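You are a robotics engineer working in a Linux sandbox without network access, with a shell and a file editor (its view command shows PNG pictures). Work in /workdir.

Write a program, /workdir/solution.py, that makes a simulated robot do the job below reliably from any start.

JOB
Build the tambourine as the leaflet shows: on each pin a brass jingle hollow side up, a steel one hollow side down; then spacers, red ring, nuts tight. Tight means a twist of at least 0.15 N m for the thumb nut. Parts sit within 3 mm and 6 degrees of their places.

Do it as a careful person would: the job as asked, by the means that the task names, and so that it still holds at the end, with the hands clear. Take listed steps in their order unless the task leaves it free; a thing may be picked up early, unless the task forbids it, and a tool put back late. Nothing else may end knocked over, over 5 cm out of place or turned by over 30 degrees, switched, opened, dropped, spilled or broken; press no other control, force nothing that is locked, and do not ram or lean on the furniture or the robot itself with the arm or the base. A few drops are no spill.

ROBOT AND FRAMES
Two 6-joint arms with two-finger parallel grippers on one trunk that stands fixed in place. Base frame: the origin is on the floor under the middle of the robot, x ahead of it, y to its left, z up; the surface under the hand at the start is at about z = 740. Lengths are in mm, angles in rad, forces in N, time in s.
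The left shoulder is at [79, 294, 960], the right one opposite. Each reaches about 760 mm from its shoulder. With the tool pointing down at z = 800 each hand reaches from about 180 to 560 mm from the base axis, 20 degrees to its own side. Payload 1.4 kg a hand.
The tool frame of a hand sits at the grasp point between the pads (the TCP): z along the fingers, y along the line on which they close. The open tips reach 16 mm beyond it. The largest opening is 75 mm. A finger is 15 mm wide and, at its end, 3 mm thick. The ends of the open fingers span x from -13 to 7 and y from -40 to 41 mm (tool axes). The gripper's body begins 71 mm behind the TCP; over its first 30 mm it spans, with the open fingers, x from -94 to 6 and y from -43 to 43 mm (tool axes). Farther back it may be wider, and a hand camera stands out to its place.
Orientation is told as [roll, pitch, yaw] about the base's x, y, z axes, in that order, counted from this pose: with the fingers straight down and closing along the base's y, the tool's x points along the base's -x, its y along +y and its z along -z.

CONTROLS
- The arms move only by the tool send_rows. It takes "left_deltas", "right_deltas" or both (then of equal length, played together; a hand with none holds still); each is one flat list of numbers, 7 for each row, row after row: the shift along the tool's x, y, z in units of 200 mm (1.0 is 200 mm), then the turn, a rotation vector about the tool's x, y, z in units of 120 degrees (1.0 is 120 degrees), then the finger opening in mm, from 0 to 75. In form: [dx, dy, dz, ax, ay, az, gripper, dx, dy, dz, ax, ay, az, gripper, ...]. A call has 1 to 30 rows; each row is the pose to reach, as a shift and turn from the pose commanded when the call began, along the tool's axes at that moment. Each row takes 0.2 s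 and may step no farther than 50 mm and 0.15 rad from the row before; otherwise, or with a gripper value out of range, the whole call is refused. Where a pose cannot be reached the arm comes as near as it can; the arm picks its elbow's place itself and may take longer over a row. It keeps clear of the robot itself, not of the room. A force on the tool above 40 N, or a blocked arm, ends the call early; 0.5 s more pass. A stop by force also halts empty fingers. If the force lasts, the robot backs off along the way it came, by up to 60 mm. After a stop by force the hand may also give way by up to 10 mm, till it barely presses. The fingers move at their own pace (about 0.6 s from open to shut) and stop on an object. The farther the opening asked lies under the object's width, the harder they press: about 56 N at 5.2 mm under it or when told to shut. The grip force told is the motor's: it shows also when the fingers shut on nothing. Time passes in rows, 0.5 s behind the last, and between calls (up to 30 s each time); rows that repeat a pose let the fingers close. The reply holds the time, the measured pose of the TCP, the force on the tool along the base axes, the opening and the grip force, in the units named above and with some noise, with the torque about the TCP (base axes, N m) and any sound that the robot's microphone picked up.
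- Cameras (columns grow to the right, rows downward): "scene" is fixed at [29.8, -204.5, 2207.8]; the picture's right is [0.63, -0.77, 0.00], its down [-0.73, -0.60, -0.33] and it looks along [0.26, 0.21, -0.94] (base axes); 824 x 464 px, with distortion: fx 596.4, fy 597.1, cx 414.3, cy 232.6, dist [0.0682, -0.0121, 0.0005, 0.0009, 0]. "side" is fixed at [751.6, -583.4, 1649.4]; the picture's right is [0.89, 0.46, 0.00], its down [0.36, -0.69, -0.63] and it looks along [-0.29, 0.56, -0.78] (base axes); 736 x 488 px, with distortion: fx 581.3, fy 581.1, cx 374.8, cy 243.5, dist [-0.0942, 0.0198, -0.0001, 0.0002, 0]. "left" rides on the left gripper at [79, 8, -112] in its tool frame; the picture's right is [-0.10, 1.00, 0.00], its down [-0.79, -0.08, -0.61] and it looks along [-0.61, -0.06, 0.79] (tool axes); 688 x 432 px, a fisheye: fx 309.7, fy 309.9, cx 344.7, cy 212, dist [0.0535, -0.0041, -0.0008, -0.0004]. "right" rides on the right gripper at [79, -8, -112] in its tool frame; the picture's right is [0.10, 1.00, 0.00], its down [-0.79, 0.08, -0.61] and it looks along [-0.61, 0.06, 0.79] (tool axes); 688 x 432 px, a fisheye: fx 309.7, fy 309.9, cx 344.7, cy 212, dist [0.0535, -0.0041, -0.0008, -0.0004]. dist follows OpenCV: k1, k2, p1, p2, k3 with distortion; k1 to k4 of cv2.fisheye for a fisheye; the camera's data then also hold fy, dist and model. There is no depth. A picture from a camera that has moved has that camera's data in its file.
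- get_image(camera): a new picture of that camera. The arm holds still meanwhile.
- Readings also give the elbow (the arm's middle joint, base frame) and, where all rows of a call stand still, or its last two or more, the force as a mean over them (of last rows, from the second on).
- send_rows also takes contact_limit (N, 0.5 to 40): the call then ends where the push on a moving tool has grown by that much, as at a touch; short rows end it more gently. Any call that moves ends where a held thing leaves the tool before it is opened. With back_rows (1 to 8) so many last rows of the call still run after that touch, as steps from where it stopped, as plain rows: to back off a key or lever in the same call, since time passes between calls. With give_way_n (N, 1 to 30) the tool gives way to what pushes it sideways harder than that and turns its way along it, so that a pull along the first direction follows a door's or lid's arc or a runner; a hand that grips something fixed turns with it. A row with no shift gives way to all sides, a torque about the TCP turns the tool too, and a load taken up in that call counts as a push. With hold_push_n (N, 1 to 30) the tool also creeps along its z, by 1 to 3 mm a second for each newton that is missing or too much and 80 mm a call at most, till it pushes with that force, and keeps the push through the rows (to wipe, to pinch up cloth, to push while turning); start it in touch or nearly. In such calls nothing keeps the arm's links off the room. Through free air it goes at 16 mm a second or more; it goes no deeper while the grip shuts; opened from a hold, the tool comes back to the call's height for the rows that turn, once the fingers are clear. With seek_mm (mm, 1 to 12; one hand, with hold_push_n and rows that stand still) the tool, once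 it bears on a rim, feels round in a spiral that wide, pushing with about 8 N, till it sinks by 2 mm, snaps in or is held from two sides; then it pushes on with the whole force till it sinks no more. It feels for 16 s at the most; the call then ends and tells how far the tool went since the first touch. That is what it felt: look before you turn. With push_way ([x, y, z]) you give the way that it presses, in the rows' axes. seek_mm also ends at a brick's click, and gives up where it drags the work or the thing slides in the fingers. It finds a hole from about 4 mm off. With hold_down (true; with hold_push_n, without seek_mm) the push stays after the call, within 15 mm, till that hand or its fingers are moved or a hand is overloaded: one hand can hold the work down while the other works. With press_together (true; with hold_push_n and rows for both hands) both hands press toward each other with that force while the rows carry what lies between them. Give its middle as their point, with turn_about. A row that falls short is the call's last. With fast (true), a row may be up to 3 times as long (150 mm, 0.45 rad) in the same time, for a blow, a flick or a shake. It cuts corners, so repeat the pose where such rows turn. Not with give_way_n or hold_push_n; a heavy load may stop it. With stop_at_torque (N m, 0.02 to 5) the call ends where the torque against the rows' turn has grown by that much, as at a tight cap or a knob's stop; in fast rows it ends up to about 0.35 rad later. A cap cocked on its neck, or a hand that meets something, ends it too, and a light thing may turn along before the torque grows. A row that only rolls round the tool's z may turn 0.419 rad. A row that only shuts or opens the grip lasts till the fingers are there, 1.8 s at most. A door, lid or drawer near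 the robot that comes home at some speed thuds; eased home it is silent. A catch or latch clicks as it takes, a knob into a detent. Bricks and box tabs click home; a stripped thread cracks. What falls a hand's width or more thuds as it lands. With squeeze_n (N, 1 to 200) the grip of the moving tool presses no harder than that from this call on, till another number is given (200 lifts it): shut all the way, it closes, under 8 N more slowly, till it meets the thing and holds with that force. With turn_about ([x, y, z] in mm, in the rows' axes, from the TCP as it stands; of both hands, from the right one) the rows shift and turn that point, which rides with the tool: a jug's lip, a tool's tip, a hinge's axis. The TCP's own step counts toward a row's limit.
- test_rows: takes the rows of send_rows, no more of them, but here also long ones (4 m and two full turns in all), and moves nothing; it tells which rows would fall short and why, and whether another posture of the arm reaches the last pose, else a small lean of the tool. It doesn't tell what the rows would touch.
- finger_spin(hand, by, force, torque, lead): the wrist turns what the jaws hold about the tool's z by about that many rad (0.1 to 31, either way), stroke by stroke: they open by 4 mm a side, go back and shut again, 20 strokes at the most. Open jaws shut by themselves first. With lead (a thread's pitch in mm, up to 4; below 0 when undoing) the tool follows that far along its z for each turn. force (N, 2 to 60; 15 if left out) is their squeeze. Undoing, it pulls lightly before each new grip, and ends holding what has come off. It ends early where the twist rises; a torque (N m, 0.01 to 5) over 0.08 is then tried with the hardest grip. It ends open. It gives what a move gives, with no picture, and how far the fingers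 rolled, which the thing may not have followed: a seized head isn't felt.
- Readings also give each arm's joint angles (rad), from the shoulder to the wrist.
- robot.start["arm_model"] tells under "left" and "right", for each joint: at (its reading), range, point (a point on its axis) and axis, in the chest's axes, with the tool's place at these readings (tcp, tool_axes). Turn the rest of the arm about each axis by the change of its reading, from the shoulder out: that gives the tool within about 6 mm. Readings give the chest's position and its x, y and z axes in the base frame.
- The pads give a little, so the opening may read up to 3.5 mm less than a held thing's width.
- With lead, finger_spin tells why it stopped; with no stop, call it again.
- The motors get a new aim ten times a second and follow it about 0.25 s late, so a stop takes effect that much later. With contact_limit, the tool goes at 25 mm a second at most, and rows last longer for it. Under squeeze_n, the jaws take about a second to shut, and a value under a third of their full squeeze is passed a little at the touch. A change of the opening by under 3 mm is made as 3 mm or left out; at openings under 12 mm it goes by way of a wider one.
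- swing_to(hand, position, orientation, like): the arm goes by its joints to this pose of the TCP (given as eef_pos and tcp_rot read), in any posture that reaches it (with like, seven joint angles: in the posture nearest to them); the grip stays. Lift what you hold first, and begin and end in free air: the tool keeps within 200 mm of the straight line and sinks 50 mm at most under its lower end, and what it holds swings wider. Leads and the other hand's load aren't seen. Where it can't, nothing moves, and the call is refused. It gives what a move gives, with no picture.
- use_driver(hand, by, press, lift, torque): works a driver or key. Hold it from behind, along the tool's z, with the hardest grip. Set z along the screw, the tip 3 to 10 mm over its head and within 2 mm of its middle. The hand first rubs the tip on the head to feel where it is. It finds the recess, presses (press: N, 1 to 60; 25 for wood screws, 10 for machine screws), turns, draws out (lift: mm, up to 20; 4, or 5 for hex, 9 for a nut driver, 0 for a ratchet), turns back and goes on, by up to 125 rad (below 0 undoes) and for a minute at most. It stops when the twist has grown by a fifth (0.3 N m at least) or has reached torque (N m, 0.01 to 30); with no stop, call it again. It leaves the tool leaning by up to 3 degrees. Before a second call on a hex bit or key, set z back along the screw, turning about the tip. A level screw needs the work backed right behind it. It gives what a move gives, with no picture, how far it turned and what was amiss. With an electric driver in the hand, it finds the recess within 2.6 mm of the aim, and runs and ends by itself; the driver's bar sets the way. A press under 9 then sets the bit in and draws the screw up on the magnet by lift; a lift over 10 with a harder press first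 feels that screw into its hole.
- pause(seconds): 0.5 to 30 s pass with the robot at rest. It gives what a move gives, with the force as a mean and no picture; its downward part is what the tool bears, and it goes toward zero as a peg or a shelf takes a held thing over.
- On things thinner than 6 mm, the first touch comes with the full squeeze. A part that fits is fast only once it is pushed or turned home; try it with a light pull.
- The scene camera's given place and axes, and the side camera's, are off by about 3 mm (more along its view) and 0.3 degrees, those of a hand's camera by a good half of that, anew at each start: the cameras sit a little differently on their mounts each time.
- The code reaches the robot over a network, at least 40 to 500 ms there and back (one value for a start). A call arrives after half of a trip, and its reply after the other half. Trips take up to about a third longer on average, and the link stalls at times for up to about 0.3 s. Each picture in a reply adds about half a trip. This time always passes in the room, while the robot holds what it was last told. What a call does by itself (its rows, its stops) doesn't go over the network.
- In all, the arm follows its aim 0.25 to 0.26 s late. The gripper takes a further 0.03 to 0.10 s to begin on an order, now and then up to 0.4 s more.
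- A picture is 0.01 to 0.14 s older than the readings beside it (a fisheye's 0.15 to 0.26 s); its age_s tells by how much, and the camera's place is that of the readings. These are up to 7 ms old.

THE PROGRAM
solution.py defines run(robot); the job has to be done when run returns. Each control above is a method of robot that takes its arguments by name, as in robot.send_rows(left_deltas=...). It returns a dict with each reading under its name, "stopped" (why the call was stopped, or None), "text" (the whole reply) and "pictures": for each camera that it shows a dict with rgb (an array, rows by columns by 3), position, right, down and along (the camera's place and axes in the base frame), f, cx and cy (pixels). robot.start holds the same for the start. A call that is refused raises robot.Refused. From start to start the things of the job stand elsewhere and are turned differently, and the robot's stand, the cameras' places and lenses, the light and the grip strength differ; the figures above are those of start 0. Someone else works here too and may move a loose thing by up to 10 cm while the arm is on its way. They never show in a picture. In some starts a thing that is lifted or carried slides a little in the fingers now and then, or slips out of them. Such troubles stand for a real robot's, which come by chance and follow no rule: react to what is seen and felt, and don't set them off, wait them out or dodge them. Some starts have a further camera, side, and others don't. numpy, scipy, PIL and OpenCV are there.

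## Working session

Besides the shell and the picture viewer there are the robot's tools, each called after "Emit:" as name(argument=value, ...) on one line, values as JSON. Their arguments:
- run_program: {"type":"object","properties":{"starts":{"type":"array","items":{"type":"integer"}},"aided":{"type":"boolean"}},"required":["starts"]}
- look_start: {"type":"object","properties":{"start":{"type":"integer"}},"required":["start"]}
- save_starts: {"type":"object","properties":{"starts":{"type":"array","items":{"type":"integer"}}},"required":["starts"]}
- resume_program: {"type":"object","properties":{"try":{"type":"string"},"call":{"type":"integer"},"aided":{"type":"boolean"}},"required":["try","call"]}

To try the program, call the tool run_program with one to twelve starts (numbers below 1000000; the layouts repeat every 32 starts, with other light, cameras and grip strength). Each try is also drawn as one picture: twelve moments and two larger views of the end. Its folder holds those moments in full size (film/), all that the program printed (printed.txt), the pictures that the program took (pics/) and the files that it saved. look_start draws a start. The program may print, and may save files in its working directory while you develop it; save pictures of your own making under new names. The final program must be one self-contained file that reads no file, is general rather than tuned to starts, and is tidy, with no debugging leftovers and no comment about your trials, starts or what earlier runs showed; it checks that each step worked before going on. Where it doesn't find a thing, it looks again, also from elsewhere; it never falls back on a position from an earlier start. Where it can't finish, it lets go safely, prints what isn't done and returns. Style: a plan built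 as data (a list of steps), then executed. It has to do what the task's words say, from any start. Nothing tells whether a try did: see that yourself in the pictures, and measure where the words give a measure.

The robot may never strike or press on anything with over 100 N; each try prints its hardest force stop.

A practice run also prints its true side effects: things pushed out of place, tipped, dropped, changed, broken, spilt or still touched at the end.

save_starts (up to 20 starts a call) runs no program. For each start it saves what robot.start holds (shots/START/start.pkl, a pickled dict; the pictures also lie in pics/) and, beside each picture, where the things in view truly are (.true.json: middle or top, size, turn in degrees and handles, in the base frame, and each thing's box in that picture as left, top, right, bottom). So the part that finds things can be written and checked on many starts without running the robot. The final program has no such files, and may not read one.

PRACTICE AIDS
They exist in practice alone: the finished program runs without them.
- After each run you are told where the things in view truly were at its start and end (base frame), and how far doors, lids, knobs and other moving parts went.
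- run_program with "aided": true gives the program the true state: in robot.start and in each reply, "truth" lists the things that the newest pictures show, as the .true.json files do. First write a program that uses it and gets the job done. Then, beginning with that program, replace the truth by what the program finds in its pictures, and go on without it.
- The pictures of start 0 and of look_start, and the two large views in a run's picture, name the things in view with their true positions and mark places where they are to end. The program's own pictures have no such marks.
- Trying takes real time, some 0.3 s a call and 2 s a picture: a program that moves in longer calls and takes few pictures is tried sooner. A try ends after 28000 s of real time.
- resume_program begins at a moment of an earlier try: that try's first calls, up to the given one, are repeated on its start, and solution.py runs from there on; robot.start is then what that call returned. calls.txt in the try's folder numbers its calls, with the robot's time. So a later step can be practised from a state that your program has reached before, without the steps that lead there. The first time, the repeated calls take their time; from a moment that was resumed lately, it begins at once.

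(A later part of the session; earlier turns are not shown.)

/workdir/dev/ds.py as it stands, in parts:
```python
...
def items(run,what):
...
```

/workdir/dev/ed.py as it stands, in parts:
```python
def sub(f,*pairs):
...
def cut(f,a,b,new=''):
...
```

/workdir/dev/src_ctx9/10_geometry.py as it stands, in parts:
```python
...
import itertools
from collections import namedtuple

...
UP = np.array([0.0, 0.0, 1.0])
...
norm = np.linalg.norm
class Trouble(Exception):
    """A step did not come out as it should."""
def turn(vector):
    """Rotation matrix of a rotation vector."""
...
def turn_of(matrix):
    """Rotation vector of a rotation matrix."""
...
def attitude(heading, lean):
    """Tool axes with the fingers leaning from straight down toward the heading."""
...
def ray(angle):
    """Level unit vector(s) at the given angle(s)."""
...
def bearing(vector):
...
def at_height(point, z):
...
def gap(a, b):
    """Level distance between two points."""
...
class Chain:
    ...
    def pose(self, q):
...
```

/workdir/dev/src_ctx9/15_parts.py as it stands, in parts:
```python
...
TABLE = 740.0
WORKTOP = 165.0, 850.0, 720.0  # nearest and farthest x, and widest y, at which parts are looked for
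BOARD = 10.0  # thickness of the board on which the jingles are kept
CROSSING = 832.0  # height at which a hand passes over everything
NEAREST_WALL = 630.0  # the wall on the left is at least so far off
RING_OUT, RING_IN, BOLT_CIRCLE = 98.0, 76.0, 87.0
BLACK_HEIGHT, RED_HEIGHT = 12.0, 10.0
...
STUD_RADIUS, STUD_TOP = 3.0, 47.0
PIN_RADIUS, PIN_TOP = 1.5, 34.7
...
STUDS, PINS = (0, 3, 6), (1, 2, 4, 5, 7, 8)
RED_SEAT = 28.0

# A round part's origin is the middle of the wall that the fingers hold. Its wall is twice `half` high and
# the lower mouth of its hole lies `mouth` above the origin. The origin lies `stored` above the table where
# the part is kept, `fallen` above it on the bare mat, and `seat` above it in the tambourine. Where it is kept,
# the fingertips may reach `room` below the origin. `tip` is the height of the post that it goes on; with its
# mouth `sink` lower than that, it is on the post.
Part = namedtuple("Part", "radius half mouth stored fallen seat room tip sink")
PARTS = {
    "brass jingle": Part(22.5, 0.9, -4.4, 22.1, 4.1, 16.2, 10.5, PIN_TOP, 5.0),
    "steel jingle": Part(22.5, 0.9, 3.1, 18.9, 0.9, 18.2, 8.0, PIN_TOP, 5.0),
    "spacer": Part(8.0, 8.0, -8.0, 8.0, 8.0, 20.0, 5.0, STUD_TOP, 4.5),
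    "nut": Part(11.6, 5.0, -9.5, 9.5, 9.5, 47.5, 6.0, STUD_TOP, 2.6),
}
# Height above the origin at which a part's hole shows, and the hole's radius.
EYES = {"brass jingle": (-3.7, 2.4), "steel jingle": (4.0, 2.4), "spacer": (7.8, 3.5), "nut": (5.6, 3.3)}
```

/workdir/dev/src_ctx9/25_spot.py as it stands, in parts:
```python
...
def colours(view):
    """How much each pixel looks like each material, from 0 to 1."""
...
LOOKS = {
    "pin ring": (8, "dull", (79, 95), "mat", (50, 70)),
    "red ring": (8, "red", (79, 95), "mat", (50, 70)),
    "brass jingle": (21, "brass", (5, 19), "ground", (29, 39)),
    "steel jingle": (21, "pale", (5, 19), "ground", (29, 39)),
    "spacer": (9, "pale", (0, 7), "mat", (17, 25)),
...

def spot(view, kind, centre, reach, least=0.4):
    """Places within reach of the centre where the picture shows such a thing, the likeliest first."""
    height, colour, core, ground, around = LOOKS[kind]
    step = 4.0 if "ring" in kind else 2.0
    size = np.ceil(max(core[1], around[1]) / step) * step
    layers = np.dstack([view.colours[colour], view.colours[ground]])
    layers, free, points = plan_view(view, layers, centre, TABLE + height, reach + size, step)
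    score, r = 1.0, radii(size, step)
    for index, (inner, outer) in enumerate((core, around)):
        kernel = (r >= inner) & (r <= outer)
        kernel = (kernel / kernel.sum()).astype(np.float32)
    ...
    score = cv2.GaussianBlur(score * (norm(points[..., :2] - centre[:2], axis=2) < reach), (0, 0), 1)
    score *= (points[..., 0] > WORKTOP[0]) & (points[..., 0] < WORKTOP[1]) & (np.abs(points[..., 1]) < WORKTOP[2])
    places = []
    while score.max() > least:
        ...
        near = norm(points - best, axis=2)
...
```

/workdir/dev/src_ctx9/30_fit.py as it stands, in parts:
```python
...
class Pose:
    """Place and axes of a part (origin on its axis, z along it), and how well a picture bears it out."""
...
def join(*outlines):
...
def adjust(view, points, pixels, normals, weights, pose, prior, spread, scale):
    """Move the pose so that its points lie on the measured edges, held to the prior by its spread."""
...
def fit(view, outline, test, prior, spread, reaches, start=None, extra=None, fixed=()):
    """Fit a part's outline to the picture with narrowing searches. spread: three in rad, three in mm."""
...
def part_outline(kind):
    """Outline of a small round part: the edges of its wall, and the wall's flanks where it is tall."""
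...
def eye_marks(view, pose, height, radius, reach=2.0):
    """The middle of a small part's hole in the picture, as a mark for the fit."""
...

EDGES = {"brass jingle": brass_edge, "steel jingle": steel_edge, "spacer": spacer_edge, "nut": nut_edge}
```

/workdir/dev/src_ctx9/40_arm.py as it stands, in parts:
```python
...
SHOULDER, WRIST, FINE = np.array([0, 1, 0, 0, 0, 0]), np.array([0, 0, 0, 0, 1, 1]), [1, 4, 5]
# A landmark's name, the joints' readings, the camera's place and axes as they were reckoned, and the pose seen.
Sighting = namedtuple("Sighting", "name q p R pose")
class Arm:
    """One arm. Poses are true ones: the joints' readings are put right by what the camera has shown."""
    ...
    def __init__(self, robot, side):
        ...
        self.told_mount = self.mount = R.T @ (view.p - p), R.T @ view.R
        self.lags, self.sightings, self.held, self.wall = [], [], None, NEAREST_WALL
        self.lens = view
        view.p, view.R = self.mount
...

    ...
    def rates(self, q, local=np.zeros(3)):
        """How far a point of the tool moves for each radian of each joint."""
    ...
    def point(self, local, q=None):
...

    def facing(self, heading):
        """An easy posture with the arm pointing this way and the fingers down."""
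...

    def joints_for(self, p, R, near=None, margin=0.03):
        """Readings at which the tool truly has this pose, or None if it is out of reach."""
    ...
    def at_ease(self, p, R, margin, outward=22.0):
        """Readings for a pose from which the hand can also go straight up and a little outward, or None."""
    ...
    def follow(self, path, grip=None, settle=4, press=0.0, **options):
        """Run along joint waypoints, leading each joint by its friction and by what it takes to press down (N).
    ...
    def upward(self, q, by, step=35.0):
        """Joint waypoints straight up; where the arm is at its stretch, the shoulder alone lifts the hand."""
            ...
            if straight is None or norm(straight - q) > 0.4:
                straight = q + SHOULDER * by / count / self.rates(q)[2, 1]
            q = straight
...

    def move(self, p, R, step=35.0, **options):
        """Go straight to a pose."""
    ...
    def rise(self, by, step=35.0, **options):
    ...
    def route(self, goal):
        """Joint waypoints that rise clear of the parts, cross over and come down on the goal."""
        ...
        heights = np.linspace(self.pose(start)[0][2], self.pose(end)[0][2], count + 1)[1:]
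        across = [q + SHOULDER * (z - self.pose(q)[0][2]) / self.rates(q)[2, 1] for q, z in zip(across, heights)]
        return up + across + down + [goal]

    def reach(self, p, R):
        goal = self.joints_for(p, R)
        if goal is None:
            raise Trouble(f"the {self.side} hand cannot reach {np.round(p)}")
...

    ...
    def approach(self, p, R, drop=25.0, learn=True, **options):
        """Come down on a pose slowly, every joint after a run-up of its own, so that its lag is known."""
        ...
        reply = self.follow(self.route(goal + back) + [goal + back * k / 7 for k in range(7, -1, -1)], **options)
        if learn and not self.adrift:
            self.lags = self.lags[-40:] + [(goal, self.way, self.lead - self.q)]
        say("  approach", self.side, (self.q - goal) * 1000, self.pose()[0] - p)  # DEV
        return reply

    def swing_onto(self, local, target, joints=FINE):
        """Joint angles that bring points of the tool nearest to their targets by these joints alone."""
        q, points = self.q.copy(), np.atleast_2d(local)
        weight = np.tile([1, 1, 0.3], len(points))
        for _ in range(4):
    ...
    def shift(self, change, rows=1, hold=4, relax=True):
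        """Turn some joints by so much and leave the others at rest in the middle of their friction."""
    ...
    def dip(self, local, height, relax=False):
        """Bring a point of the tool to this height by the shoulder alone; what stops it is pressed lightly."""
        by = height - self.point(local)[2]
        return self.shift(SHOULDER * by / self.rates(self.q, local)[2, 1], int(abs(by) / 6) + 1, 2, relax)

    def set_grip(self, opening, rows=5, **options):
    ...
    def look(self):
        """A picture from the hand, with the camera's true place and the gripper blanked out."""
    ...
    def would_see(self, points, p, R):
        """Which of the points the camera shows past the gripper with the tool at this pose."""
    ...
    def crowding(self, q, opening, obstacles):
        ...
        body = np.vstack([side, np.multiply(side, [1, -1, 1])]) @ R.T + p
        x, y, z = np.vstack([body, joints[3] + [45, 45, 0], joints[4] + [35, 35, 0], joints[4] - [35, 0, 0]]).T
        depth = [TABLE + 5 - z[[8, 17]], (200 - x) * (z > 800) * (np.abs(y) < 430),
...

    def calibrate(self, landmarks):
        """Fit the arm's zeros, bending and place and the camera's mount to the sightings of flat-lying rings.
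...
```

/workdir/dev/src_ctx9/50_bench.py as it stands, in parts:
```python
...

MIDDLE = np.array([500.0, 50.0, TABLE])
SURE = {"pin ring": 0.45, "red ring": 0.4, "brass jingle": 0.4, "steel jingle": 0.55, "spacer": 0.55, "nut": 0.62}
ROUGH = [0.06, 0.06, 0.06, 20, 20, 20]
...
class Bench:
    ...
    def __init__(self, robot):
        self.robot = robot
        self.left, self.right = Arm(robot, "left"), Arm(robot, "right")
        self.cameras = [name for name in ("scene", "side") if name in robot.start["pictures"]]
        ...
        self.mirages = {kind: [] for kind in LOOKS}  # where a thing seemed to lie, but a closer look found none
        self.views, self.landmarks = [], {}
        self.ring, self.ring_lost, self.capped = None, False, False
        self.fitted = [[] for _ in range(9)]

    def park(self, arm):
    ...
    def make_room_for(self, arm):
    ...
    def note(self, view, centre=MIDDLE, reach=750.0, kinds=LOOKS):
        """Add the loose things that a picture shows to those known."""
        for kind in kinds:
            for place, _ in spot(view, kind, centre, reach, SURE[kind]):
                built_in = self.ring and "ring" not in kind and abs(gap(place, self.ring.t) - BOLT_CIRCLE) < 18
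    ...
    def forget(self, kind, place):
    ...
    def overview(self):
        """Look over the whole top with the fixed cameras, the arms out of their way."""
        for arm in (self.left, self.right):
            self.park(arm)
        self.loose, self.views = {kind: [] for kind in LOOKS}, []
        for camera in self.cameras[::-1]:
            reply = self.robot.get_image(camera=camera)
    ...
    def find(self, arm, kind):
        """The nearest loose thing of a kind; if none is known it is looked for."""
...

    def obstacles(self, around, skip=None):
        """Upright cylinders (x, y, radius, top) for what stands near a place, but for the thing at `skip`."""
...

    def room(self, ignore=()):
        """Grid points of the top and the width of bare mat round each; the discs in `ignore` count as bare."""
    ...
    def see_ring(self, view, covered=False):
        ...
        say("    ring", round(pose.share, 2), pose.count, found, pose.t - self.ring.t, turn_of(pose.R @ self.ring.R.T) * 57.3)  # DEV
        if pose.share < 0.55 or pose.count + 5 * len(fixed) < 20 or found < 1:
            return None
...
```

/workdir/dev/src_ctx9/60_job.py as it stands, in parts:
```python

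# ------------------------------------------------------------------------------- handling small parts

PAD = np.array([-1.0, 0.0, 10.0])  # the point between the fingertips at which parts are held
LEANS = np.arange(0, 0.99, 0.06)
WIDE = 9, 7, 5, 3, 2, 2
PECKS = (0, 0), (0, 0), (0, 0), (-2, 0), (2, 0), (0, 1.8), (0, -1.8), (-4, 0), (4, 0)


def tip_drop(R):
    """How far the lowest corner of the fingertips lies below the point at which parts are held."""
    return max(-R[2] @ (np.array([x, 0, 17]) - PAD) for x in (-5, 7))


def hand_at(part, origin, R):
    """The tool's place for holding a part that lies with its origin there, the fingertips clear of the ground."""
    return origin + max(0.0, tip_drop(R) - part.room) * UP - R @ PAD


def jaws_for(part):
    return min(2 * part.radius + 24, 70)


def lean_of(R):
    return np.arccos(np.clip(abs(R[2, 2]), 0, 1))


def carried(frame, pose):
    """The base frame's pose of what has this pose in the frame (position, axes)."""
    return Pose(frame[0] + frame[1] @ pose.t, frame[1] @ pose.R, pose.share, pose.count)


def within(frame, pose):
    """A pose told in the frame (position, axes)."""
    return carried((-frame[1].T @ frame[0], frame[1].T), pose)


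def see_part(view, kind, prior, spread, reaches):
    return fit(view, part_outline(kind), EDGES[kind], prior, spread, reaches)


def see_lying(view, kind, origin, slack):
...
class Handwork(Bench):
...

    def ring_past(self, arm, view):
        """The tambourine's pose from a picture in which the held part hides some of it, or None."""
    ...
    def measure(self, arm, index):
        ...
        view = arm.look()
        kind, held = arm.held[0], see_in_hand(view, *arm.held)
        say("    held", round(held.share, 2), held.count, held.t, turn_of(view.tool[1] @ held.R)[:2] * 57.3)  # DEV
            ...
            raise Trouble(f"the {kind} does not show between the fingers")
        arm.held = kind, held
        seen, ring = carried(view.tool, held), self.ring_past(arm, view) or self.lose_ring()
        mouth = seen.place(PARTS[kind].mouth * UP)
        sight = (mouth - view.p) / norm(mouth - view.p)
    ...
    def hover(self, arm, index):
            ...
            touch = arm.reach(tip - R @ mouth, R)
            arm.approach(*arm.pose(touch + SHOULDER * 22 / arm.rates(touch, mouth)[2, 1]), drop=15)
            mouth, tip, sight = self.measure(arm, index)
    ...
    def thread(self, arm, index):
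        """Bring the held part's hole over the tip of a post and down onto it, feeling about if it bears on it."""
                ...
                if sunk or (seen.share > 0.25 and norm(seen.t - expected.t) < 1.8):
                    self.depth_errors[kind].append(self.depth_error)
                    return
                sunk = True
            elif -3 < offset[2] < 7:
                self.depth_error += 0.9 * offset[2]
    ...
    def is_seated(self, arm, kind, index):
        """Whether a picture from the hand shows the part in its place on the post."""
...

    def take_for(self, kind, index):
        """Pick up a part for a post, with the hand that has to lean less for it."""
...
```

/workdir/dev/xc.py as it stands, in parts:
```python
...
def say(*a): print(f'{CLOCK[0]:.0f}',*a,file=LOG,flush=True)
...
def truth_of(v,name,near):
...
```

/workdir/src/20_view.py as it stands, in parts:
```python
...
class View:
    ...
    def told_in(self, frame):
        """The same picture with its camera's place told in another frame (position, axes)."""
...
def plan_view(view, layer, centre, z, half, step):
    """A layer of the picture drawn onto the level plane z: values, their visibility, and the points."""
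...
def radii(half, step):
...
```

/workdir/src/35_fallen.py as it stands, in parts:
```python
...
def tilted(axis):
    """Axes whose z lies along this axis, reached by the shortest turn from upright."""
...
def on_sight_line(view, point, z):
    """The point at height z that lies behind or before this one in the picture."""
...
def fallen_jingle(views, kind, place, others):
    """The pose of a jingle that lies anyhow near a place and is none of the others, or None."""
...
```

```bash
cd /workdir && python3 - <<'E'
exec(open('dev/ed.py').read())
# ---- parts
cut('src/15_parts.py','# A round part','# Height above the origin','''# A round part's origin is the middle of the wall that the fingers hold. Its wall is twice `half` high and
# the lower mouth of its hole lies `mouth` above the origin. The origin lies `stored` above the board or mat
# where the part is kept, `fallen` above the bare mat, and `seat` above the table in the tambourine. `tip` is
# the height of the post that it goes on; with its mouth `sink` lower than that, it is on the post.
Part = namedtuple("Part", "radius half mouth stored fallen seat tip sink")
PARTS = {
    "brass jingle": Part(22.5, 0.9, -4.4, 12.1, 4.1, 16.2, PIN_TOP, 4.5),
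    "steel jingle": Part(22.5, 0.9, 3.1, 8.9, 0.9, 18.2, PIN_TOP, 3.5),
    "spacer": Part(8.0, 8.0, -8.0, 8.0, 8.0, 20.0, STUD_TOP, 4.5),
    "nut": Part(11.6, 5.0, -9.5, 9.5, 9.5, 47.5, STUD_TOP, 3.0),
}
''')
sub('src/15_parts.py',("BOARD = 10.0  # thickness of the board on which the jingles are kept\n","BOARD, BOSS, PEG = 10.0, 18.0, 25.0  # heights of the board on which the jingles are kept, its bosses and pegs\n"))
# ---- arm
sub('src/40_arm.py',
("        self.lags, self.sightings, self.held, self.wall = [], [], None, NEAREST_WALL\n",
 "        self.lags, self.sightings, self.wall = [], [], NEAREST_WALL\n        self.held, self.midlines = None, []  # what the hand holds, and how far aside its camera has shown such parts\n        self.goal, self.shunned = None, []  # the last pose that it went for, and those at which it had no luck\n"),
("    def facing(self, heading):",'''    def arc(self, q, by, local=np.zeros(3)):
        """Joint angles at which the shoulder alone has raised a point of the tool by so much."""
        return q + SHOULDER * by / self.rates(q, local)[2, 1]

    def facing(self, heading):'''),
("straight = q + SHOULDER * by / count / self.rates(q)[2, 1]","straight = self.arc(q, by / count)"),
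("[q + SHOULDER * (z - self.pose(q)[0][2]) / self.rates(q)[2, 1] for q, z in zip(across, heights)]","[self.arc(q, z - self.pose(q)[0][2]) for q, z in zip(across, heights)]"),
("        goal = self.joints_for(p, R)\n        if goal is None:","        self.goal, goal = (p, R), self.joints_for(p, R)\n        if goal is None:"),
('''        if learn and not self.adrift:
            self.lags = self.lags[-40:] + [(goal, self.way, self.lead - self.q)]
        say("  approach", self.side, (self.q - goal) * 1000, self.pose()[0] - p)  # DEV
''','''        say("  approach", self.side, (self.q - goal) * 1000, self.pose()[0] - p)  # DEV
        miss = self.pose()[0] - p
        if len(self.lags) > 3 and (miss[2] > 9 or norm(miss[:2]) > 14):
            raise Trouble(f"the {self.side} hand is held up on its way to {np.round(p)}")
        if learn and not self.adrift and (miss[2] < 6 or len(self.lags) < 4):
            self.lags = self.lags[-40:] + [(goal, self.way, self.lead - self.q)]
'''),
("        return self.shift(SHOULDER * by / self.rates(self.q, local)[2, 1], int(abs(by) / 6) + 1, 2, relax)","        return self.shift(self.arc(self.q, by, local) - self.q, int(abs(by) / 6) + 1, 2, relax)"),
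)
cut('src/40_arm.py',"        x, y, z = np.vstack([body, joints[3]","    def calibrate",'''        points = np.vstack([body, joints[5], joints[3] + [45, 45, 0], joints[4] + [35, 35, 0]])
        x, y, z = points.T
        from_trunk = norm(np.clip(np.abs(points[:19]) - TRUNK, 0, None), axis=1)
        depth = [TABLE + 5 - z[[8, 17]], TABLE - 2 - z, 2 * (np.r_[([30] * 8 + [18]) * 2, 88] - from_trunk),
                 2 * (y - self.wall + 18), 0.2 * (x - 725 - 0.5 * (z - TABLE))]
        for ox, oy, radius, top in obstacles:
            depth.append(np.minimum(radius + 7 - np.hypot(x - ox, y - oy), top + 5 - z))
        return sum(max(0.0, part.max()) for part in depth)

    def shuns(self, p, R):
        """A cost for poses like those at which the hand has had no luck."""
        return sum(15 * max(0.0, 1 - norm(turn_of(R.T @ axes)) / 0.7)
                   for place, axes in self.shunned if gap(p, place) < 50)

''')
sub('src/40_arm.py',("# A landmark's name","TRUNK = np.array([142, 426, 860])  # the corner of the beam that carries the shoulders\n# A landmark's name"))
# ---- spotting
open('src/25_spot.py','a').write('''

def spot_fallen(views, kind, known):
    """Places where the pictures show a patch of such a part's colour outside the known discs (place, radius)."""
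    height, colour, (_, radius) = LOOKS[kind][:3]
    r, total, weight = radii(radius + 20, 2.0), 0, 1e-3
    kernels = [(mask / mask.sum()).astype(np.float32) for mask in (r <= radius, np.abs(r - radius - 14) <= 5)]
    for view in views:
        layer, free, points = plan_view(view, view.colours[colour], MIDDLE, TABLE + 0.7 * height, 680, 2.0)
        for place, size in known:
            free[norm(points[..., :2] - place[:2], axis=2) < size] = 0
        seen = [cv2.filter2D(free, -1, kernel) for kernel in kernels]
        core, around = (cv2.filter2D(layer * free, -1, kernel) / np.maximum(share, 0.6)
                        for kernel, share in zip(kernels, seen))
        total, weight = total + (core - 1.5 * around) * seen[0], weight + seen[0]
    score, places = total / weight * on_worktop(points), []
    while score.max() > 0.2 and len(places) < 12:
        places.append((at_height(points[np.unravel_index(score.argmax(), score.shape)], TABLE), score.max()))
        score[norm(points[..., :2] - places[-1][0][:2], axis=2) < 40] = 0
    return places
''')
sub('src/25_spot.py',("    score *= (points[..., 0] > WORKTOP[0]) & (points[..., 0] < WORKTOP[1]) & (np.abs(points[..., 1]) < WORKTOP[2])\n","    score *= on_worktop(points)\n"),
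("def spot(view,","def on_worktop(points):\n    return (points[..., 0] > WORKTOP[0]) & (points[..., 0] < WORKTOP[1]) & (np.abs(points[..., 1]) < WORKTOP[2])\n\n\ndef spot(view,"))
sub('src/50_bench.py',("MIDDLE = np.array([500.0, 50.0, TABLE])\n",""))
sub('src/15_parts.py',("BOARD, BOSS","MIDDLE = np.array([500.0, 50.0, TABLE])\nBOARD, BOSS"))
sub('src/10_geometry.py',("from collections import namedtuple","from collections import Counter, namedtuple"))
# ---- bench
sub('src/50_bench.py',
('''        self.views, self.landmarks = [], {}
''','''        self.astray = Counter()  # parts that have been taken from where they were kept, and are not placed yet
        self.bosses = []  # those on the board from which the jingle has been taken
        self.views, self.landmarks = [], {}
'''),
("        self.fitted = [[] for _ in range(9)]\n","        self.fitted = [[] for _ in range(9)]\n"),
('''        """Add the loose things that a picture shows to those known."""
        for kind in kinds:
''','''        """Add the loose things that a picture shows to those known, but for kinds of which one may have fallen."""
        for kind in (kind for kind in kinds if not self.astray[kind]):
'''),
("        self.loose, self.views = {kind: [] for kind in LOOKS}, []\n","        self.loose, self.views = {kind: self.loose[kind] if self.astray[kind] else [] for kind in LOOKS}, []\n"),
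("        if pose.share < 0.55 or pose.count + 5 * len(fixed) < 20 or found < 1:","        if pose.share + 0.03 * found < 0.58 or pose.count + 5 * len(fixed) < (20 if found else 45):"),
)
cut('src/50_bench.py',"    def obstacles(","    def room(",'''    def obstacles(self, around, skip=None, floor=TABLE):
        """Upright cylinders (x, y, radius, top) for what rises above the floor near a place, but the thing at `skip`."""
        def wall(centre, top):
            points = [] if skip is not None and gap(centre, skip) < 5 else BOLT_CIRCLE * ray(np.arange(28) * np.pi / 14)
            return [(centre + point, 12, top) for point in points]

        found = [(place, radius, top) for place in self.bosses + self.loose["brass jingle"] + self.loose["steel jingle"]
                 for radius, top in ((38, BOARD), (18, BOSS), (2, PEG))]
        for kind, part in PARTS.items():
            found += [(place, part.radius, BOARD * ("jingle" in kind) + part.stored + part.half)
                      for place in self.loose[kind]]
        for place in self.loose["red ring"]:
            found += wall(place, RED_HEIGHT) if skip is None or gap(place, skip) > 30 else []
        if self.ring and wall(self.ring.t, 0):
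            found += wall(self.ring.t, RED_SEAT + RED_HEIGHT if self.capped else BLACK_HEIGHT)
            for index, kinds in enumerate(self.fitted):
                post = self.ring.post(index, 0)
                found.append((post, 5, STUD_TOP if index in STUDS else PIN_TOP))
                found += [(post, PARTS[kind].radius, PARTS[kind].seat + PARTS[kind].half) for kind in kinds]
        return [(*place[:2], radius, TABLE + top) for place, radius, top in found
                if gap(place, around) < 200 and TABLE + top > floor + 1 and (skip is None or gap(place, skip) > 6)]

''')
E
grep -n "obstacles(" src/*.py | cut -c1-170
```

```text
src/50_bench.py:128:    def obstacles(self, around, skip=None, floor=TABLE):
src/50_bench.py:157:        for x, y, radius, _ in self.obstacles(np.array([350, 150])) + self.obstacles(np.array([350, 400])):
src/60_job.py:97:        facing, around, options = bearing(origin - arm.shoulder), self.obstacles(origin, origin), []
src/60_job.py:111:        facing, around, options = bearing(origin - arm.shoulder), self.obstacles(origin, origin), []
src/70_rings.py:21:        arm, around, options = self.left, self.obstacles(pose.t, pose.t), []
src/70_rings.py:86:                    options.append((arm.crowding(q, 40, self.obstacles(home, pose.t)) + abs(twist) + 6 * askew,
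```

```bash
cd /workdir && python3 - <<'E'
exec(open('dev/ed.py').read())
cut('src/50_bench.py',"    def obstacles(","    def room(",'''    def obstacles(self, around, skip=None, floor=TABLE):
        """Upright cylinders (x, y, radius, top) for what rises above the floor near a place, but the thing at `skip`."""
        def other(place, apart):
            return skip is None or gap(place, skip) > apart

        def wall(centre, top):
            return [(point, 12, top) for point in centre + BOLT_CIRCLE * ray(np.arange(28) * np.pi / 14)]

        found = [(place, radius, top) for place in self.bosses + self.loose["brass jingle"] + self.loose["steel jingle"]
                 for radius, top in ((38, BOARD), (18, BOSS), (2, PEG))]
        for kind, part in PARTS.items():
            found += [(place, part.radius, BOARD * ("jingle" in kind) + part.stored + part.half)
                      for place in self.loose[kind]]
        for place in self.loose["red ring"]:
            found += wall(place, RED_HEIGHT) if other(place, 30) else []
        if self.ring and other(self.ring.t, 5):
            found += wall(self.ring.t, RED_SEAT + RED_HEIGHT if self.capped else BLACK_HEIGHT)
            for index, kinds in enumerate(self.fitted):
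                post = self.ring.post(index, 0)
                found.append((post, 5, STUD_TOP if index in STUDS else PIN_TOP))
                found += [(post, PARTS[kind].radius, PARTS[kind].seat + PARTS[kind].half) for kind in kinds]
        return [(*place[:2], radius, TABLE + top) for place, radius, top in found
                if gap(place, around) < 200 and TABLE + top > floor + 1 and other(place, 12)]

''')
s=open('src/60_job.py').read()
tail=s[s.index("    def ring_past("):s.index("    def take_for(")]
head='''

# ------------------------------------------------------------------------------- handling small parts

TIPS = np.array([[7.0, 0.0, 16.5], [-5.0, 0.0, 16.5]])  # the corners of the fingertips
PAD = np.array([-1.0, 0.0, 10.0])  # about where the fingers hold things
LEANS = np.arange(0, 0.99, 0.06)
WIDE = 9, 7, 5, 3, 2, 2
PECKS = ((0, 0), (0, 0), (-2.2, 0), (2.2, 0), (-1.1, 1.9), (1.1, -1.9), (1.1, 1.9), (-1.1, -1.9), (0, 0), (-4.2, 0),
         (4.2, 0))
# How a small part lies: its pose, how far below its origin the fingertips are to reach, whether they meet the
# ground there, and whether it is still where it was kept.
Lying = namedtuple("Lying", "kind pose depth grounded kept")


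def standing(kind, place):
    """A part as it is kept: a jingle on its board, anything else on the mat."""
    depth = PARTS[kind].stored
    return Lying(kind, Pose(at_height(place, TABLE + BOARD * ("jingle" in kind) + depth)), depth, True, True)


def moved(lying, origin):
    return lying._replace(pose=Pose(origin, lying.pose.R))


def low_tip(R):
    """The lower corner of the fingertips."""
    return TIPS[(TIPS @ R[2]).argmin()]


def grip_point(up, depth):
    """The middle of the line on which the fingers meet a wall, their tips so deep below it; up: in the tool's axes."""
    x = np.linspace(-9, 7, 33)
    z = ((TIPS @ up).min() + depth - up[0] * x) / up[2]
    on = z < TIPS[0, 2]
    return np.array([x[on].mean(), 0, z[on].mean()])


def hand_at(lying, R):
    """The tool's place for taking a part."""
    return lying.pose.t - R @ grip_point(lying.pose.R[:, 2] @ R, lying.depth)


def jaws_for(kind):
    return 2 * PARTS[kind].radius + 20


def lean_of(R):
    return np.arccos(np.clip(abs(R[2, 2]), 0, 1))


def carried(frame, pose):
    """The base frame's pose of what has this pose in the frame (position, axes)."""
    return Pose(frame[0] + frame[1] @ pose.t, frame[1] @ pose.R, pose.share, pose.count)


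def within(frame, pose):
    """A pose told in the frame (position, axes)."""
    return carried((-frame[1].T @ frame[0], frame[1].T), pose)


def see_lying(view, lying, slack, trust):
    """The pose of a part that lies about so, give or take the slack; trust: in the height that its size suggests."""
    kind, (origin, axes) = lying.kind, (lying.pose.t, lying.pose.R)
    sight, best = (origin - view.p) / norm(origin - view.p), Pose(origin, axes)
    for deeper in (0, 1.5, -1.5):
        start = Pose(origin + deeper * slack * sight, axes)
        trial = see_part(view, kind, start, [0.01 if lying.grounded else 0.04] * 3 + [slack] * 3, WIDE)
        if trial.share > best.share + 0.05 and abs((trial.t - origin) @ sight) < 5 + slack:
            best = trial
        if best.share > 0.85:
            break
    if best.share < 0.6 and not lying.kept:
        eye = eye_marks(view, lying.pose, *EYES[kind], reach=7.0)
        if eye:
            best = adjust(view, *join(*eye), lying.pose, lying.pose, np.array([1e-4] * 3 + [7, 7, 0.01]), 3.0)[0]
            best.share = 0.6
    say("   lying", round(best.share, 2), best.count, best.t - origin)  # DEV
    best.t = on_sight_line(view, best.t, origin[2] + trust * (best.t[2] - origin[2]))
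    return best


def see_in_hand(view, kind, held, midline_known):
    """The pose in the tool's frame of a part that was held so; it may have slid or turned between the fingers.

    One picture tells little of the part's distance, so it is free to shift one way only: across the line
    of sight, or down where it has slid.
    """
    down, view, steel = -view.tool[1][2], view.told_in(view.tool), kind == "steel jingle"
    trust = 0.9 if steel else 0.4  # in the hole rather than the outline: steel mirrors what is near
    aside = 0.002 if steel and midline_known else 0.4

    def seen_from(start, way, spread, tilting):
        frame = np.zeros(3), turn([0, -np.arctan2(way[2], way[0]), 0])
        seen, start = view.told_in(frame), within(frame, start)
        pose = see_part(seen, kind, start, [tilting, tilting, 0.02, spread, aside, 0.05], (4, 3, 2, 2))
        eye = eye_marks(seen, pose, *EYES[kind])
        if eye:
            spread = np.array([1e-4, 1e-4, 1e-4, 3, 7 * aside, 0.01])
            centred = adjust(seen, *join(*eye), pose, pose, spread, 3.0)[0]
            if norm(centred.t - pose.t) < 2 * trust:
                pose.t, pose.share = pose.t + trust * (centred.t - pose.t), pose.share + 0.4
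        return carried(frame, pose)

    across = np.cross([0, 1, 0], held.t - view.p)
    best = first = seen_from(held, across, 0.7, 0.002 if steel else 0.02)
    if first.share < 0.7:
        for slide, tilt in itertools.product((0, 2.5, -2.5, 5, -5, 8), (0, -0.15, 0.15, -0.35, 0.35)):
            trial = seen_from(Pose(held.t + slide * down, turn([0, tilt, 0]) @ held.R), down, 1.5, 0.04)
            trial.share -= 0.3 * abs(tilt)
            best = trial if trial.share > max(best.share, first.share + 0.25) else best
    return best


class Handwork(Bench):
    """Taking, putting down and threading jingles, spacers and nuts."""

    def __init__(self, robot):
        super().__init__(robot)
        # How much farther from the camera than was reckoned the parts in each hand have been.
        self.depth_errors = {(arm.side, kind): [0.0] for arm in self.arms for kind in PARTS}
        self.depth_error = 0.0

    def grasp_attitude(self, arm, lying, lean, opening):
        """The cost of the best attitude with this lean for taking or putting down a part, and that attitude."""
        origin = lying.pose.t
        around = self.obstacles(origin, origin, origin[2] - lying.depth)
        facing, options = bearing(origin - arm.shoulder), [(np.inf, 9, None)]
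        for turned in np.arange(-1.8, 1.81, 0.2):
            R = lying.pose.R @ attitude(facing + turned, lean)
            p = hand_at(lying, R)
            q = arm.at_ease(p, R, 0.12)
            if q is not None and q[2] > 1.0 - lean:  # a stretched elbow lands badly; leaning spares it
                crowding = arm.crowding(q, opening, around)
                if crowding < (12 if lying.kept else 25):
                    options.append((crowding + abs(turned) + arm.shuns(p, R), turned, R))
        return min(options)[::2]

    def post_attitude(self, arm, kind, index, lean, worst=8.0):
        """The best attitude with this lean for putting a part on a post, or None."""
        part = PARTS[kind]
        origin = self.ring.post(index, part.tip - part.mouth)
        rim = self.ring.t + BOLT_CIRCLE * ray(np.arange(36) * np.pi / 18) + BLACK_HEIGHT * UP
        worth = np.exp(-norm(rim - origin, axis=1) / 120)
        around = self.obstacles(origin, origin, origin[2] - part.stored - part.sink - 3)
        facing, options = bearing(origin - arm.shoulder), []
        for turned in np.arange(-1.8, 1.81, 0.15):
            R = attitude(facing + turned, lean)
            p = origin - R @ grip_point(R[2], part.stored)
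            q = arm.at_ease(p - 7 * UP, R, 1.6 / worst)
            if q is not None:
                roll = norm(np.linalg.pinv(arm.rates(q, PAD)[:, FINE])[2, :2])
                cost = (arm.crowding(q, 2 * part.radius + 10, around) + 60 * roll
                        - 0.5 * worth @ arm.would_see(rim, p + 20 * UP, R) - 3 * turned * (kind == "nut"))
                options += [(cost + 0.5 * arm.shuns(p, R), turned, R)] if roll < 0.05 and cost < worst else []
        return min(options)[2] if options else None

    def easiest_grasp(self, arm, lying, index=None):
        """The cost of the easiest attitude for taking a part, and that attitude; with an index, for that post."""
        best = np.inf, None
        for lean in LEANS if index is None else LEANS[:1 if lying.kind == "nut" else 11]:
            if 25 * lean > best[0]:
                break
            cost, R = self.grasp_attitude(arm, lying, lean, jaws_for(lying.kind))
            if cost + 25 * lean < best[0] and (
                    index is None or self.post_attitude(arm, lying.kind, index, lean) is not None):
                best = cost + 25 * lean, R
        return best

    def close_in(self, arm, lying, index):
        """Look at a kept part from just above it. Gives how it lies, and the attitude for taking it."""
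        kind = lying.kind
        for _ in range(4):
            place, R = lying.pose.t, self.easiest_grasp(arm, lying, index)[1]
            if R is None:
                raise Trouble(f"the {kind} at {np.round(place)} is out of reach")
            if not lying.kept:
                return lying, R
            arm.follow(arm.route(arm.upward(arm.reach(hand_at(lying, R), R), 35)[-1]), grip=75)
            view = arm.look()
            starts = [place] + [spotted for spotted, _ in spot(view, kind, place, 24.0, 0.15)[:1]]
            seen = max((see_lying(view, standing(kind, start), 7.0, 0.5) for start in starts),
                       key=lambda pose: pose.share)
            t = truth_of(view, kind, place)  # DEV
            say("  fetch", arm.side, kind, np.round(place[:2]), "lean", round(lean_of(R), 2), round(seen.share, 2), seen.count, seen.t - place, t and seen.t - t["centre"])  # DEV
            self.forget(kind, place)
            if seen.share > 0.45:
                self.loose[kind].append(at_height(seen.t, TABLE))
                return moved(lying, seen.t), R
            self.note(view, place, 130.0, [kind])
            near = [known for known in self.loose[kind] if gap(known, place) < (24 if "jingle" in kind else 130)]
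            if not near:
                break
            lying = standing(kind, min(near, key=lambda known: gap(known, place)))
        self.mirages[kind].append(place)
        raise Trouble(f"the {kind} is not where it was seen")

    def straddle(self, arm, lying, R):
        """Bring the open fingers down on both sides of a part, a little short of their depth. Gives how it lies."""
        misses = []
        for slack in (2.0, 2.3, 2.6, 2.9, 3.2, 3.5):
            goal = hand_at(lying, R) - 0.7 * sum(misses) / (len(misses) + 1)
            above = arm.pose(arm.arc(arm.reach(goal, R), 4))
            arm.approach(*above, grip=jaws_for(lying.kind))
            misses.append(arm.pose()[0] - above[0])
            seen = see_lying(arm.look(), lying, 4.0, 0.3 if lying.grounded else 0.6)
            if seen.share < 0.35:
                self.mirages[lying.kind].append(lying.pose.t)
                raise Trouble(f"the {lying.kind} does not show between the fingers")
            lying = lying._replace(pose=Pose(seen.t, lying.pose.R if lying.grounded else tilted(seen.R[:, 2])))
            goal = hand_at(lying, R)
            landing = arm.pose(arm.arc(arm.q, goal[2] - arm.pose()[0][2]))[0]
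            say("  around", landing - goal)  # DEV
            if gap(landing, goal) < 1.2 * slack:
                return lying
        raise Trouble(f"the fingers do not come to rest round the {lying.kind}")

    def touch_down(self, arm, lying):
        """Lower the fingertips to the ground, which tells how high the part lies. Gives its pose in the hand."""
        tip, ground = low_tip(arm.pose()[1]), lying.pose.t[2] - lying.depth
        arm.set_grip(2 * PARTS[lying.kind].radius + 6, 2)
        for beyond in (8, 14) if lying.grounded else (1,):
            arm.dip(tip, ground - beyond, relax=True)
            if arm.point(tip)[2] > ground - beyond + 3.5:
                break
        higher = arm.point(tip)[2] - ground
        say("  touch %.1f" % higher, arm.force)  # DEV
        if higher > 6:
            raise Trouble(f"the fingers are held up beside the {lying.kind}")
        if lying.grounded:
            lying = moved(lying, lying.pose.t + higher * UP)
        view = arm.look()
        return within(view.tool, see_lying(view, lying, 3.0, 0.0 if lying.grounded else 0.6))

    def fetch(self, arm, lying, index=None):
        """Pick up a part; with an index, in such a way that it can go on that post."""
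        kind = lying.kind
        self.make_room_for(arm)
        lying, R = self.close_in(arm, lying, index)
        lying = self.straddle(arm, lying, R)
        held = self.touch_down(arm, lying)
        arm.set_grip(0, squeeze_n=40)
        say("  closed", arm.opening, held.t)  # DEV
        if abs(arm.opening - 2 * PARTS[kind].radius + 1) > 3:
            arm.set_grip(jaws_for(kind))
            raise Trouble(f"the fingers missed the {kind}")
        arm.held = kind, Pose([held.t[0], np.median(arm.midlines or [0]), held.t[2]], held.R)
        self.depth_error = np.mean(self.depth_errors[arm.side, kind])
        if lying.kept:
            self.forget(kind, lying.pose.t)
            self.bosses += [at_height(lying.pose.t, TABLE)] * ("jingle" in kind)
        self.astray[kind] = max(self.astray[kind] + lying.kept, 1)
        arm.rise(16, 6)

    def let_go(self, arm, by=12.0):
        """Open the fingers a little and draw the hand away upward."""
        arm.shift(np.zeros(6), hold=0)
        arm.set_grip(arm.opening + by, 4)
        arm.held = None
        arm.rise(30, 10)

    def free_places(self, near, keep_off=()):
        """Bare places for a small part where the left hand reaches straight down, those close to a place first."""
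        points, room = self.room()
        cost = norm(points[..., :2] - near[:2], axis=2) + 20 * np.clip(55 - room, 0, None)
        cost += 20 * np.clip(norm(points[..., :2] - self.left.shoulder[:2], axis=2) - 440, 0, None)
        cost += 20 * np.clip(300 - points[..., 0], 0, None) + 20 * np.clip(points[..., 1] - 520, 0, None)
        for centre in keep_off:
            cost += 20 * np.clip(165 - norm(points[..., :2] - centre[:2], axis=2), 0, None)
        for _ in range(12):
            place = at_height(points[np.unravel_index(cost.argmin(), cost.shape)], TABLE)
            cost[norm(points[..., :2] - place[:2], axis=2) < 45] = np.inf
            yield place

    def put_down(self, arm, keep_off=()):
        """Stand the small part that the hand holds on the mat. Gives how it lies."""
        kind, held = arm.held
        part = PARTS[kind]
        depth = max(part.fallen, ((held.t - TIPS) @ held.R[:, 2]).max())
        for place in self.free_places(arm.pose()[0], keep_off):
            R = self.grasp_attitude(arm, Lying(kind, Pose(place + depth * UP), depth, True, True), lean_of(held.R),
                                    2 * part.radius + 12)[1]
            if R is not None:
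                break
        else:
            raise Trouble(f"there is no place to put the {kind} down")
        R = tilted(R @ held.R[:, 2]).T @ R
        self.make_room_for(arm)
        arm.approach(place + (depth + 5) * UP - R @ held.t, R)
        arm.dip(held.t, TABLE + depth - 4)
        place = at_height(arm.point(held.t), TABLE)
        self.let_go(arm)
        if "jingle" in kind:
            return Lying(kind, Pose(place + part.fallen * UP), part.fallen, True, False)
        self.astray[kind] -= 1
        self.loose[kind].append(place)
        return standing(kind, place)

    def peeks(self, arm, place):
        """Pictures of a place from close by and from different sides."""
        self.make_room_for(arm)
        facing, views = bearing(place - arm.shoulder), []
        for turned in (0.8, 0, -0.8):
            for lean, share in itertools.product(LEANS, (1, 0.6, 0.3)):
                R = attitude(facing + share * turned, lean)
                p = at_height(place, TABLE + 62 + 12 * self.capped) - R @ PAD
                q = arm.at_ease(p, R, 0.1, 8)
                if q is not None and arm.crowding(q, 75, self.obstacles(place)) < 5:
                    arm.approach(p, R, grip=75)
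                    views.append(arm.look())
                    break
        return views

    def accounted(self, kind):
        """The places of the parts of a kind that are where they were kept or where they belong."""
        return self.loose[kind] + [self.ring.post(index, 0) for index in range(9) if kind in self.fitted[index]]

    def inspect(self, kind, place):
        """How a part lies that may have fallen near a place, or None if there is none."""
        views = self.peeks(min(self.arms, key=lambda arm: gap(arm.shoulder, place)), place)
        part = PARTS[kind]
        if not views:
            return None
        if "jingle" not in kind:
            seen = max((see_lying(view, standing(kind, start), 7.0, 0.5) for view in views
                        for start, _ in spot(view, kind, place, 40.0, 0.1)[:1]),
                       key=lambda pose: pose.share, default=Pose(place))
            return standing(kind, seen.t)._replace(kept=False) if seen.share > 0.7 else None
        pose = fallen_jingle(views, kind, place, self.accounted(kind))
        say("  inspected", pose and (round(pose.share, 2), pose.t, pose.R[:, 2] * 100), truth_of(views[0], kind, place))  # DEV
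        if pose is None:
            return None
        if pose.R[2, 2] < 0:
            raise Trouble(f"the {kind} lies upside down")
        if lean_of(pose.R) < 0.1 and pose.t[2] < TABLE + part.fallen + 6.5:
            return Lying(kind, Pose(at_height(pose.t, TABLE + part.fallen)), part.fallen, True, False)
        pose.t[2] = max(pose.t[2] - 3 * (kind == "steel jingle"), TABLE + part.fallen + part.radius * lean_of(pose.R) / 2)
        return Lying(kind, pose, min(pose.t[2] - TABLE, 9), False, False)

    def fallen_part(self, kind):
        """Search for a part that has fallen. Gives how it lies, or None."""
        self.overview()
        alike = {"spacer": ["spacer", "steel jingle"]}.get(kind, [kind])
        known = [(place, PARTS[other].radius + 6) for other in alike for place in self.accounted(other)]
        places = spot_fallen(self.views, kind, known + [(place, 25) for place in self.mirages[kind]])
        say("  fallen", [(np.round(place[:2]).tolist(), round(float(score), 2)) for place, score in places[:4]])  # DEV
        for place, _ in sorted(places, key=lambda one: gap(one[0], self.lost_at) / 600 - one[1])[:3] + [(self.lost_at, 0)]:
            lying = self.inspect(kind, place)
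            if lying:
                return lying
            self.mirages[kind].append(place)
        return None

'''
rest='''    def next_part(self, arm, kind):
        """How the kept part of a kind lies that is nearest to an arm."""
        place = self.find(arm, kind)
        if all(gap(place, one) > 25 for one in self.mirages[kind]):
            return standing(kind, place)
        self.forget(kind, place)
        lying = self.inspect(kind, place)
        if lying is None:
            raise Trouble(f"no {kind} is to be found")
        return lying

    def take_for(self, kind, index):
        """Pick up a part for a post, a fallen one first. One that lies too awkwardly is put somewhere better first."""
        arms = (self.right, self.left) if "jingle" in kind else (self.left,)
        lying = self.fallen_part(kind) if self.astray[kind] else None
        for _ in range(3):
            parts = [lying or self.next_part(arm, kind) for arm in arms]
            costs = [self.easiest_grasp(arm, one, index)[0] + 4 * (arm is self.left) for arm, one in zip(arms, parts)]
            if min(costs) < np.inf:
                arm = arms[np.argmin(costs)]
                self.fetch(arm, parts[np.argmin(costs)], index)
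                return arm
            arm = min(self.arms, key=lambda arm: self.easiest_grasp(arm, parts[0])[0])
            self.fetch(arm, parts[0])
            lying = self.put_down(arm, [self.ring.t])
        raise Trouble(f"no {kind} can be taken so that it goes on post {index}")

    def note_fitted(self, kind, index):
        self.fitted[index].append(kind)
        self.astray[kind] -= 1

    def slip_on(self, kind, index):
        """Put a jingle or a spacer on a post."""
        arm = self.right if self.right.held else self.left if self.left.held else self.take_for(kind, index)
        self.thread(arm, index)
        if kind == "spacer":
            p, R = arm.pose()
            arm.move(p - 12 * UP, R, 4, settle=1)
        self.let_go(arm)
        if not self.is_seated(arm, kind, index):
            raise Trouble(f"the {kind} is not on post {index}")
        self.note_fitted(kind, index)
'''
open('src/60_job.py','w').write(head+tail+rest)
sub('src/60_job.py',
("see_in_hand(view, *arm.held)","see_in_hand(view, *arm.held, arm.midlines)"),
("        arm.held = kind, held\n        seen, ring","        arm.held = kind, held\n        arm.midlines += [held.t[1]] * bool(kind != \"steel jingle\" and held.share > 0.8)\n        seen, ring"),
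("arm.pose(touch + SHOULDER * 22 / arm.rates(touch, mouth)[2, 1])","arm.pose(arm.arc(touch, 22, mouth))"),
("self.depth_errors[kind].append","self.depth_errors[arm.side, kind].append"),
("elif -3 < offset[2] < 7:","elif -part.sink < offset[2] < 7:"),
)
sub('src/30_fit.py',('EDGES = {"brass jingle": brass_edge, "steel jingle": steel_edge, "spacer": spacer_edge, "nut": nut_edge}\n','''EDGES = {"brass jingle": brass_edge, "steel jingle": steel_edge, "spacer": spacer_edge, "nut": nut_edge}


def see_part(view, kind, prior, spread, reaches):
    return fit(view, part_outline(kind), EDGES[kind], prior, spread, reaches)
'''))
sub('src/50_bench.py',("        self.left, self.right = Arm(","        self.left, self.right = self.arms = Arm("),("for arm in (self.left, self.right):","for arm in self.arms:"),
("        self.bosses = []","        self.lost_at = MIDDLE  # where the hand was when a part last went astray\n        self.bosses = []"))
E
grep -n "tip_drop\|free_place\|put_down\|self.fetch\|SHOULDER" src/[789]*.py | cut -c1-150
```

```text
src/70_rings.py:25:                p = pose.place(BOLT_CIRCLE * ray(angle) + (2 + tip_drop(R)) * UP) - R @ PAD
src/70_rings.py:49:        arm.dip(PAD, pose.t[2] + tip_drop(R) - 2, relax=True)
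src/70_rings.py:50:        say("  tips", arm.point(PAD)[2] - tip_drop(R) - pose.t[2], arm.force)  # DEV
src/70_rings.py:72:                self.fetch(self.left, kind, place)
src/70_rings.py:73:                self.put_down(self.left, self.free_place(place, [home, pose.t, self.ring.t]))
src/70_rings.py:186:            arm.approach(*arm.pose(touch + SHOULDER * lift), drop=15)
src/80_nuts.py:106:            self.fetch(arm, "nut", place)
src/80_nuts.py:109:            place = self.free_place(arm.pose()[0], [self.ring.t])
src/80_nuts.py:110:            self.put_down(arm, place)
```

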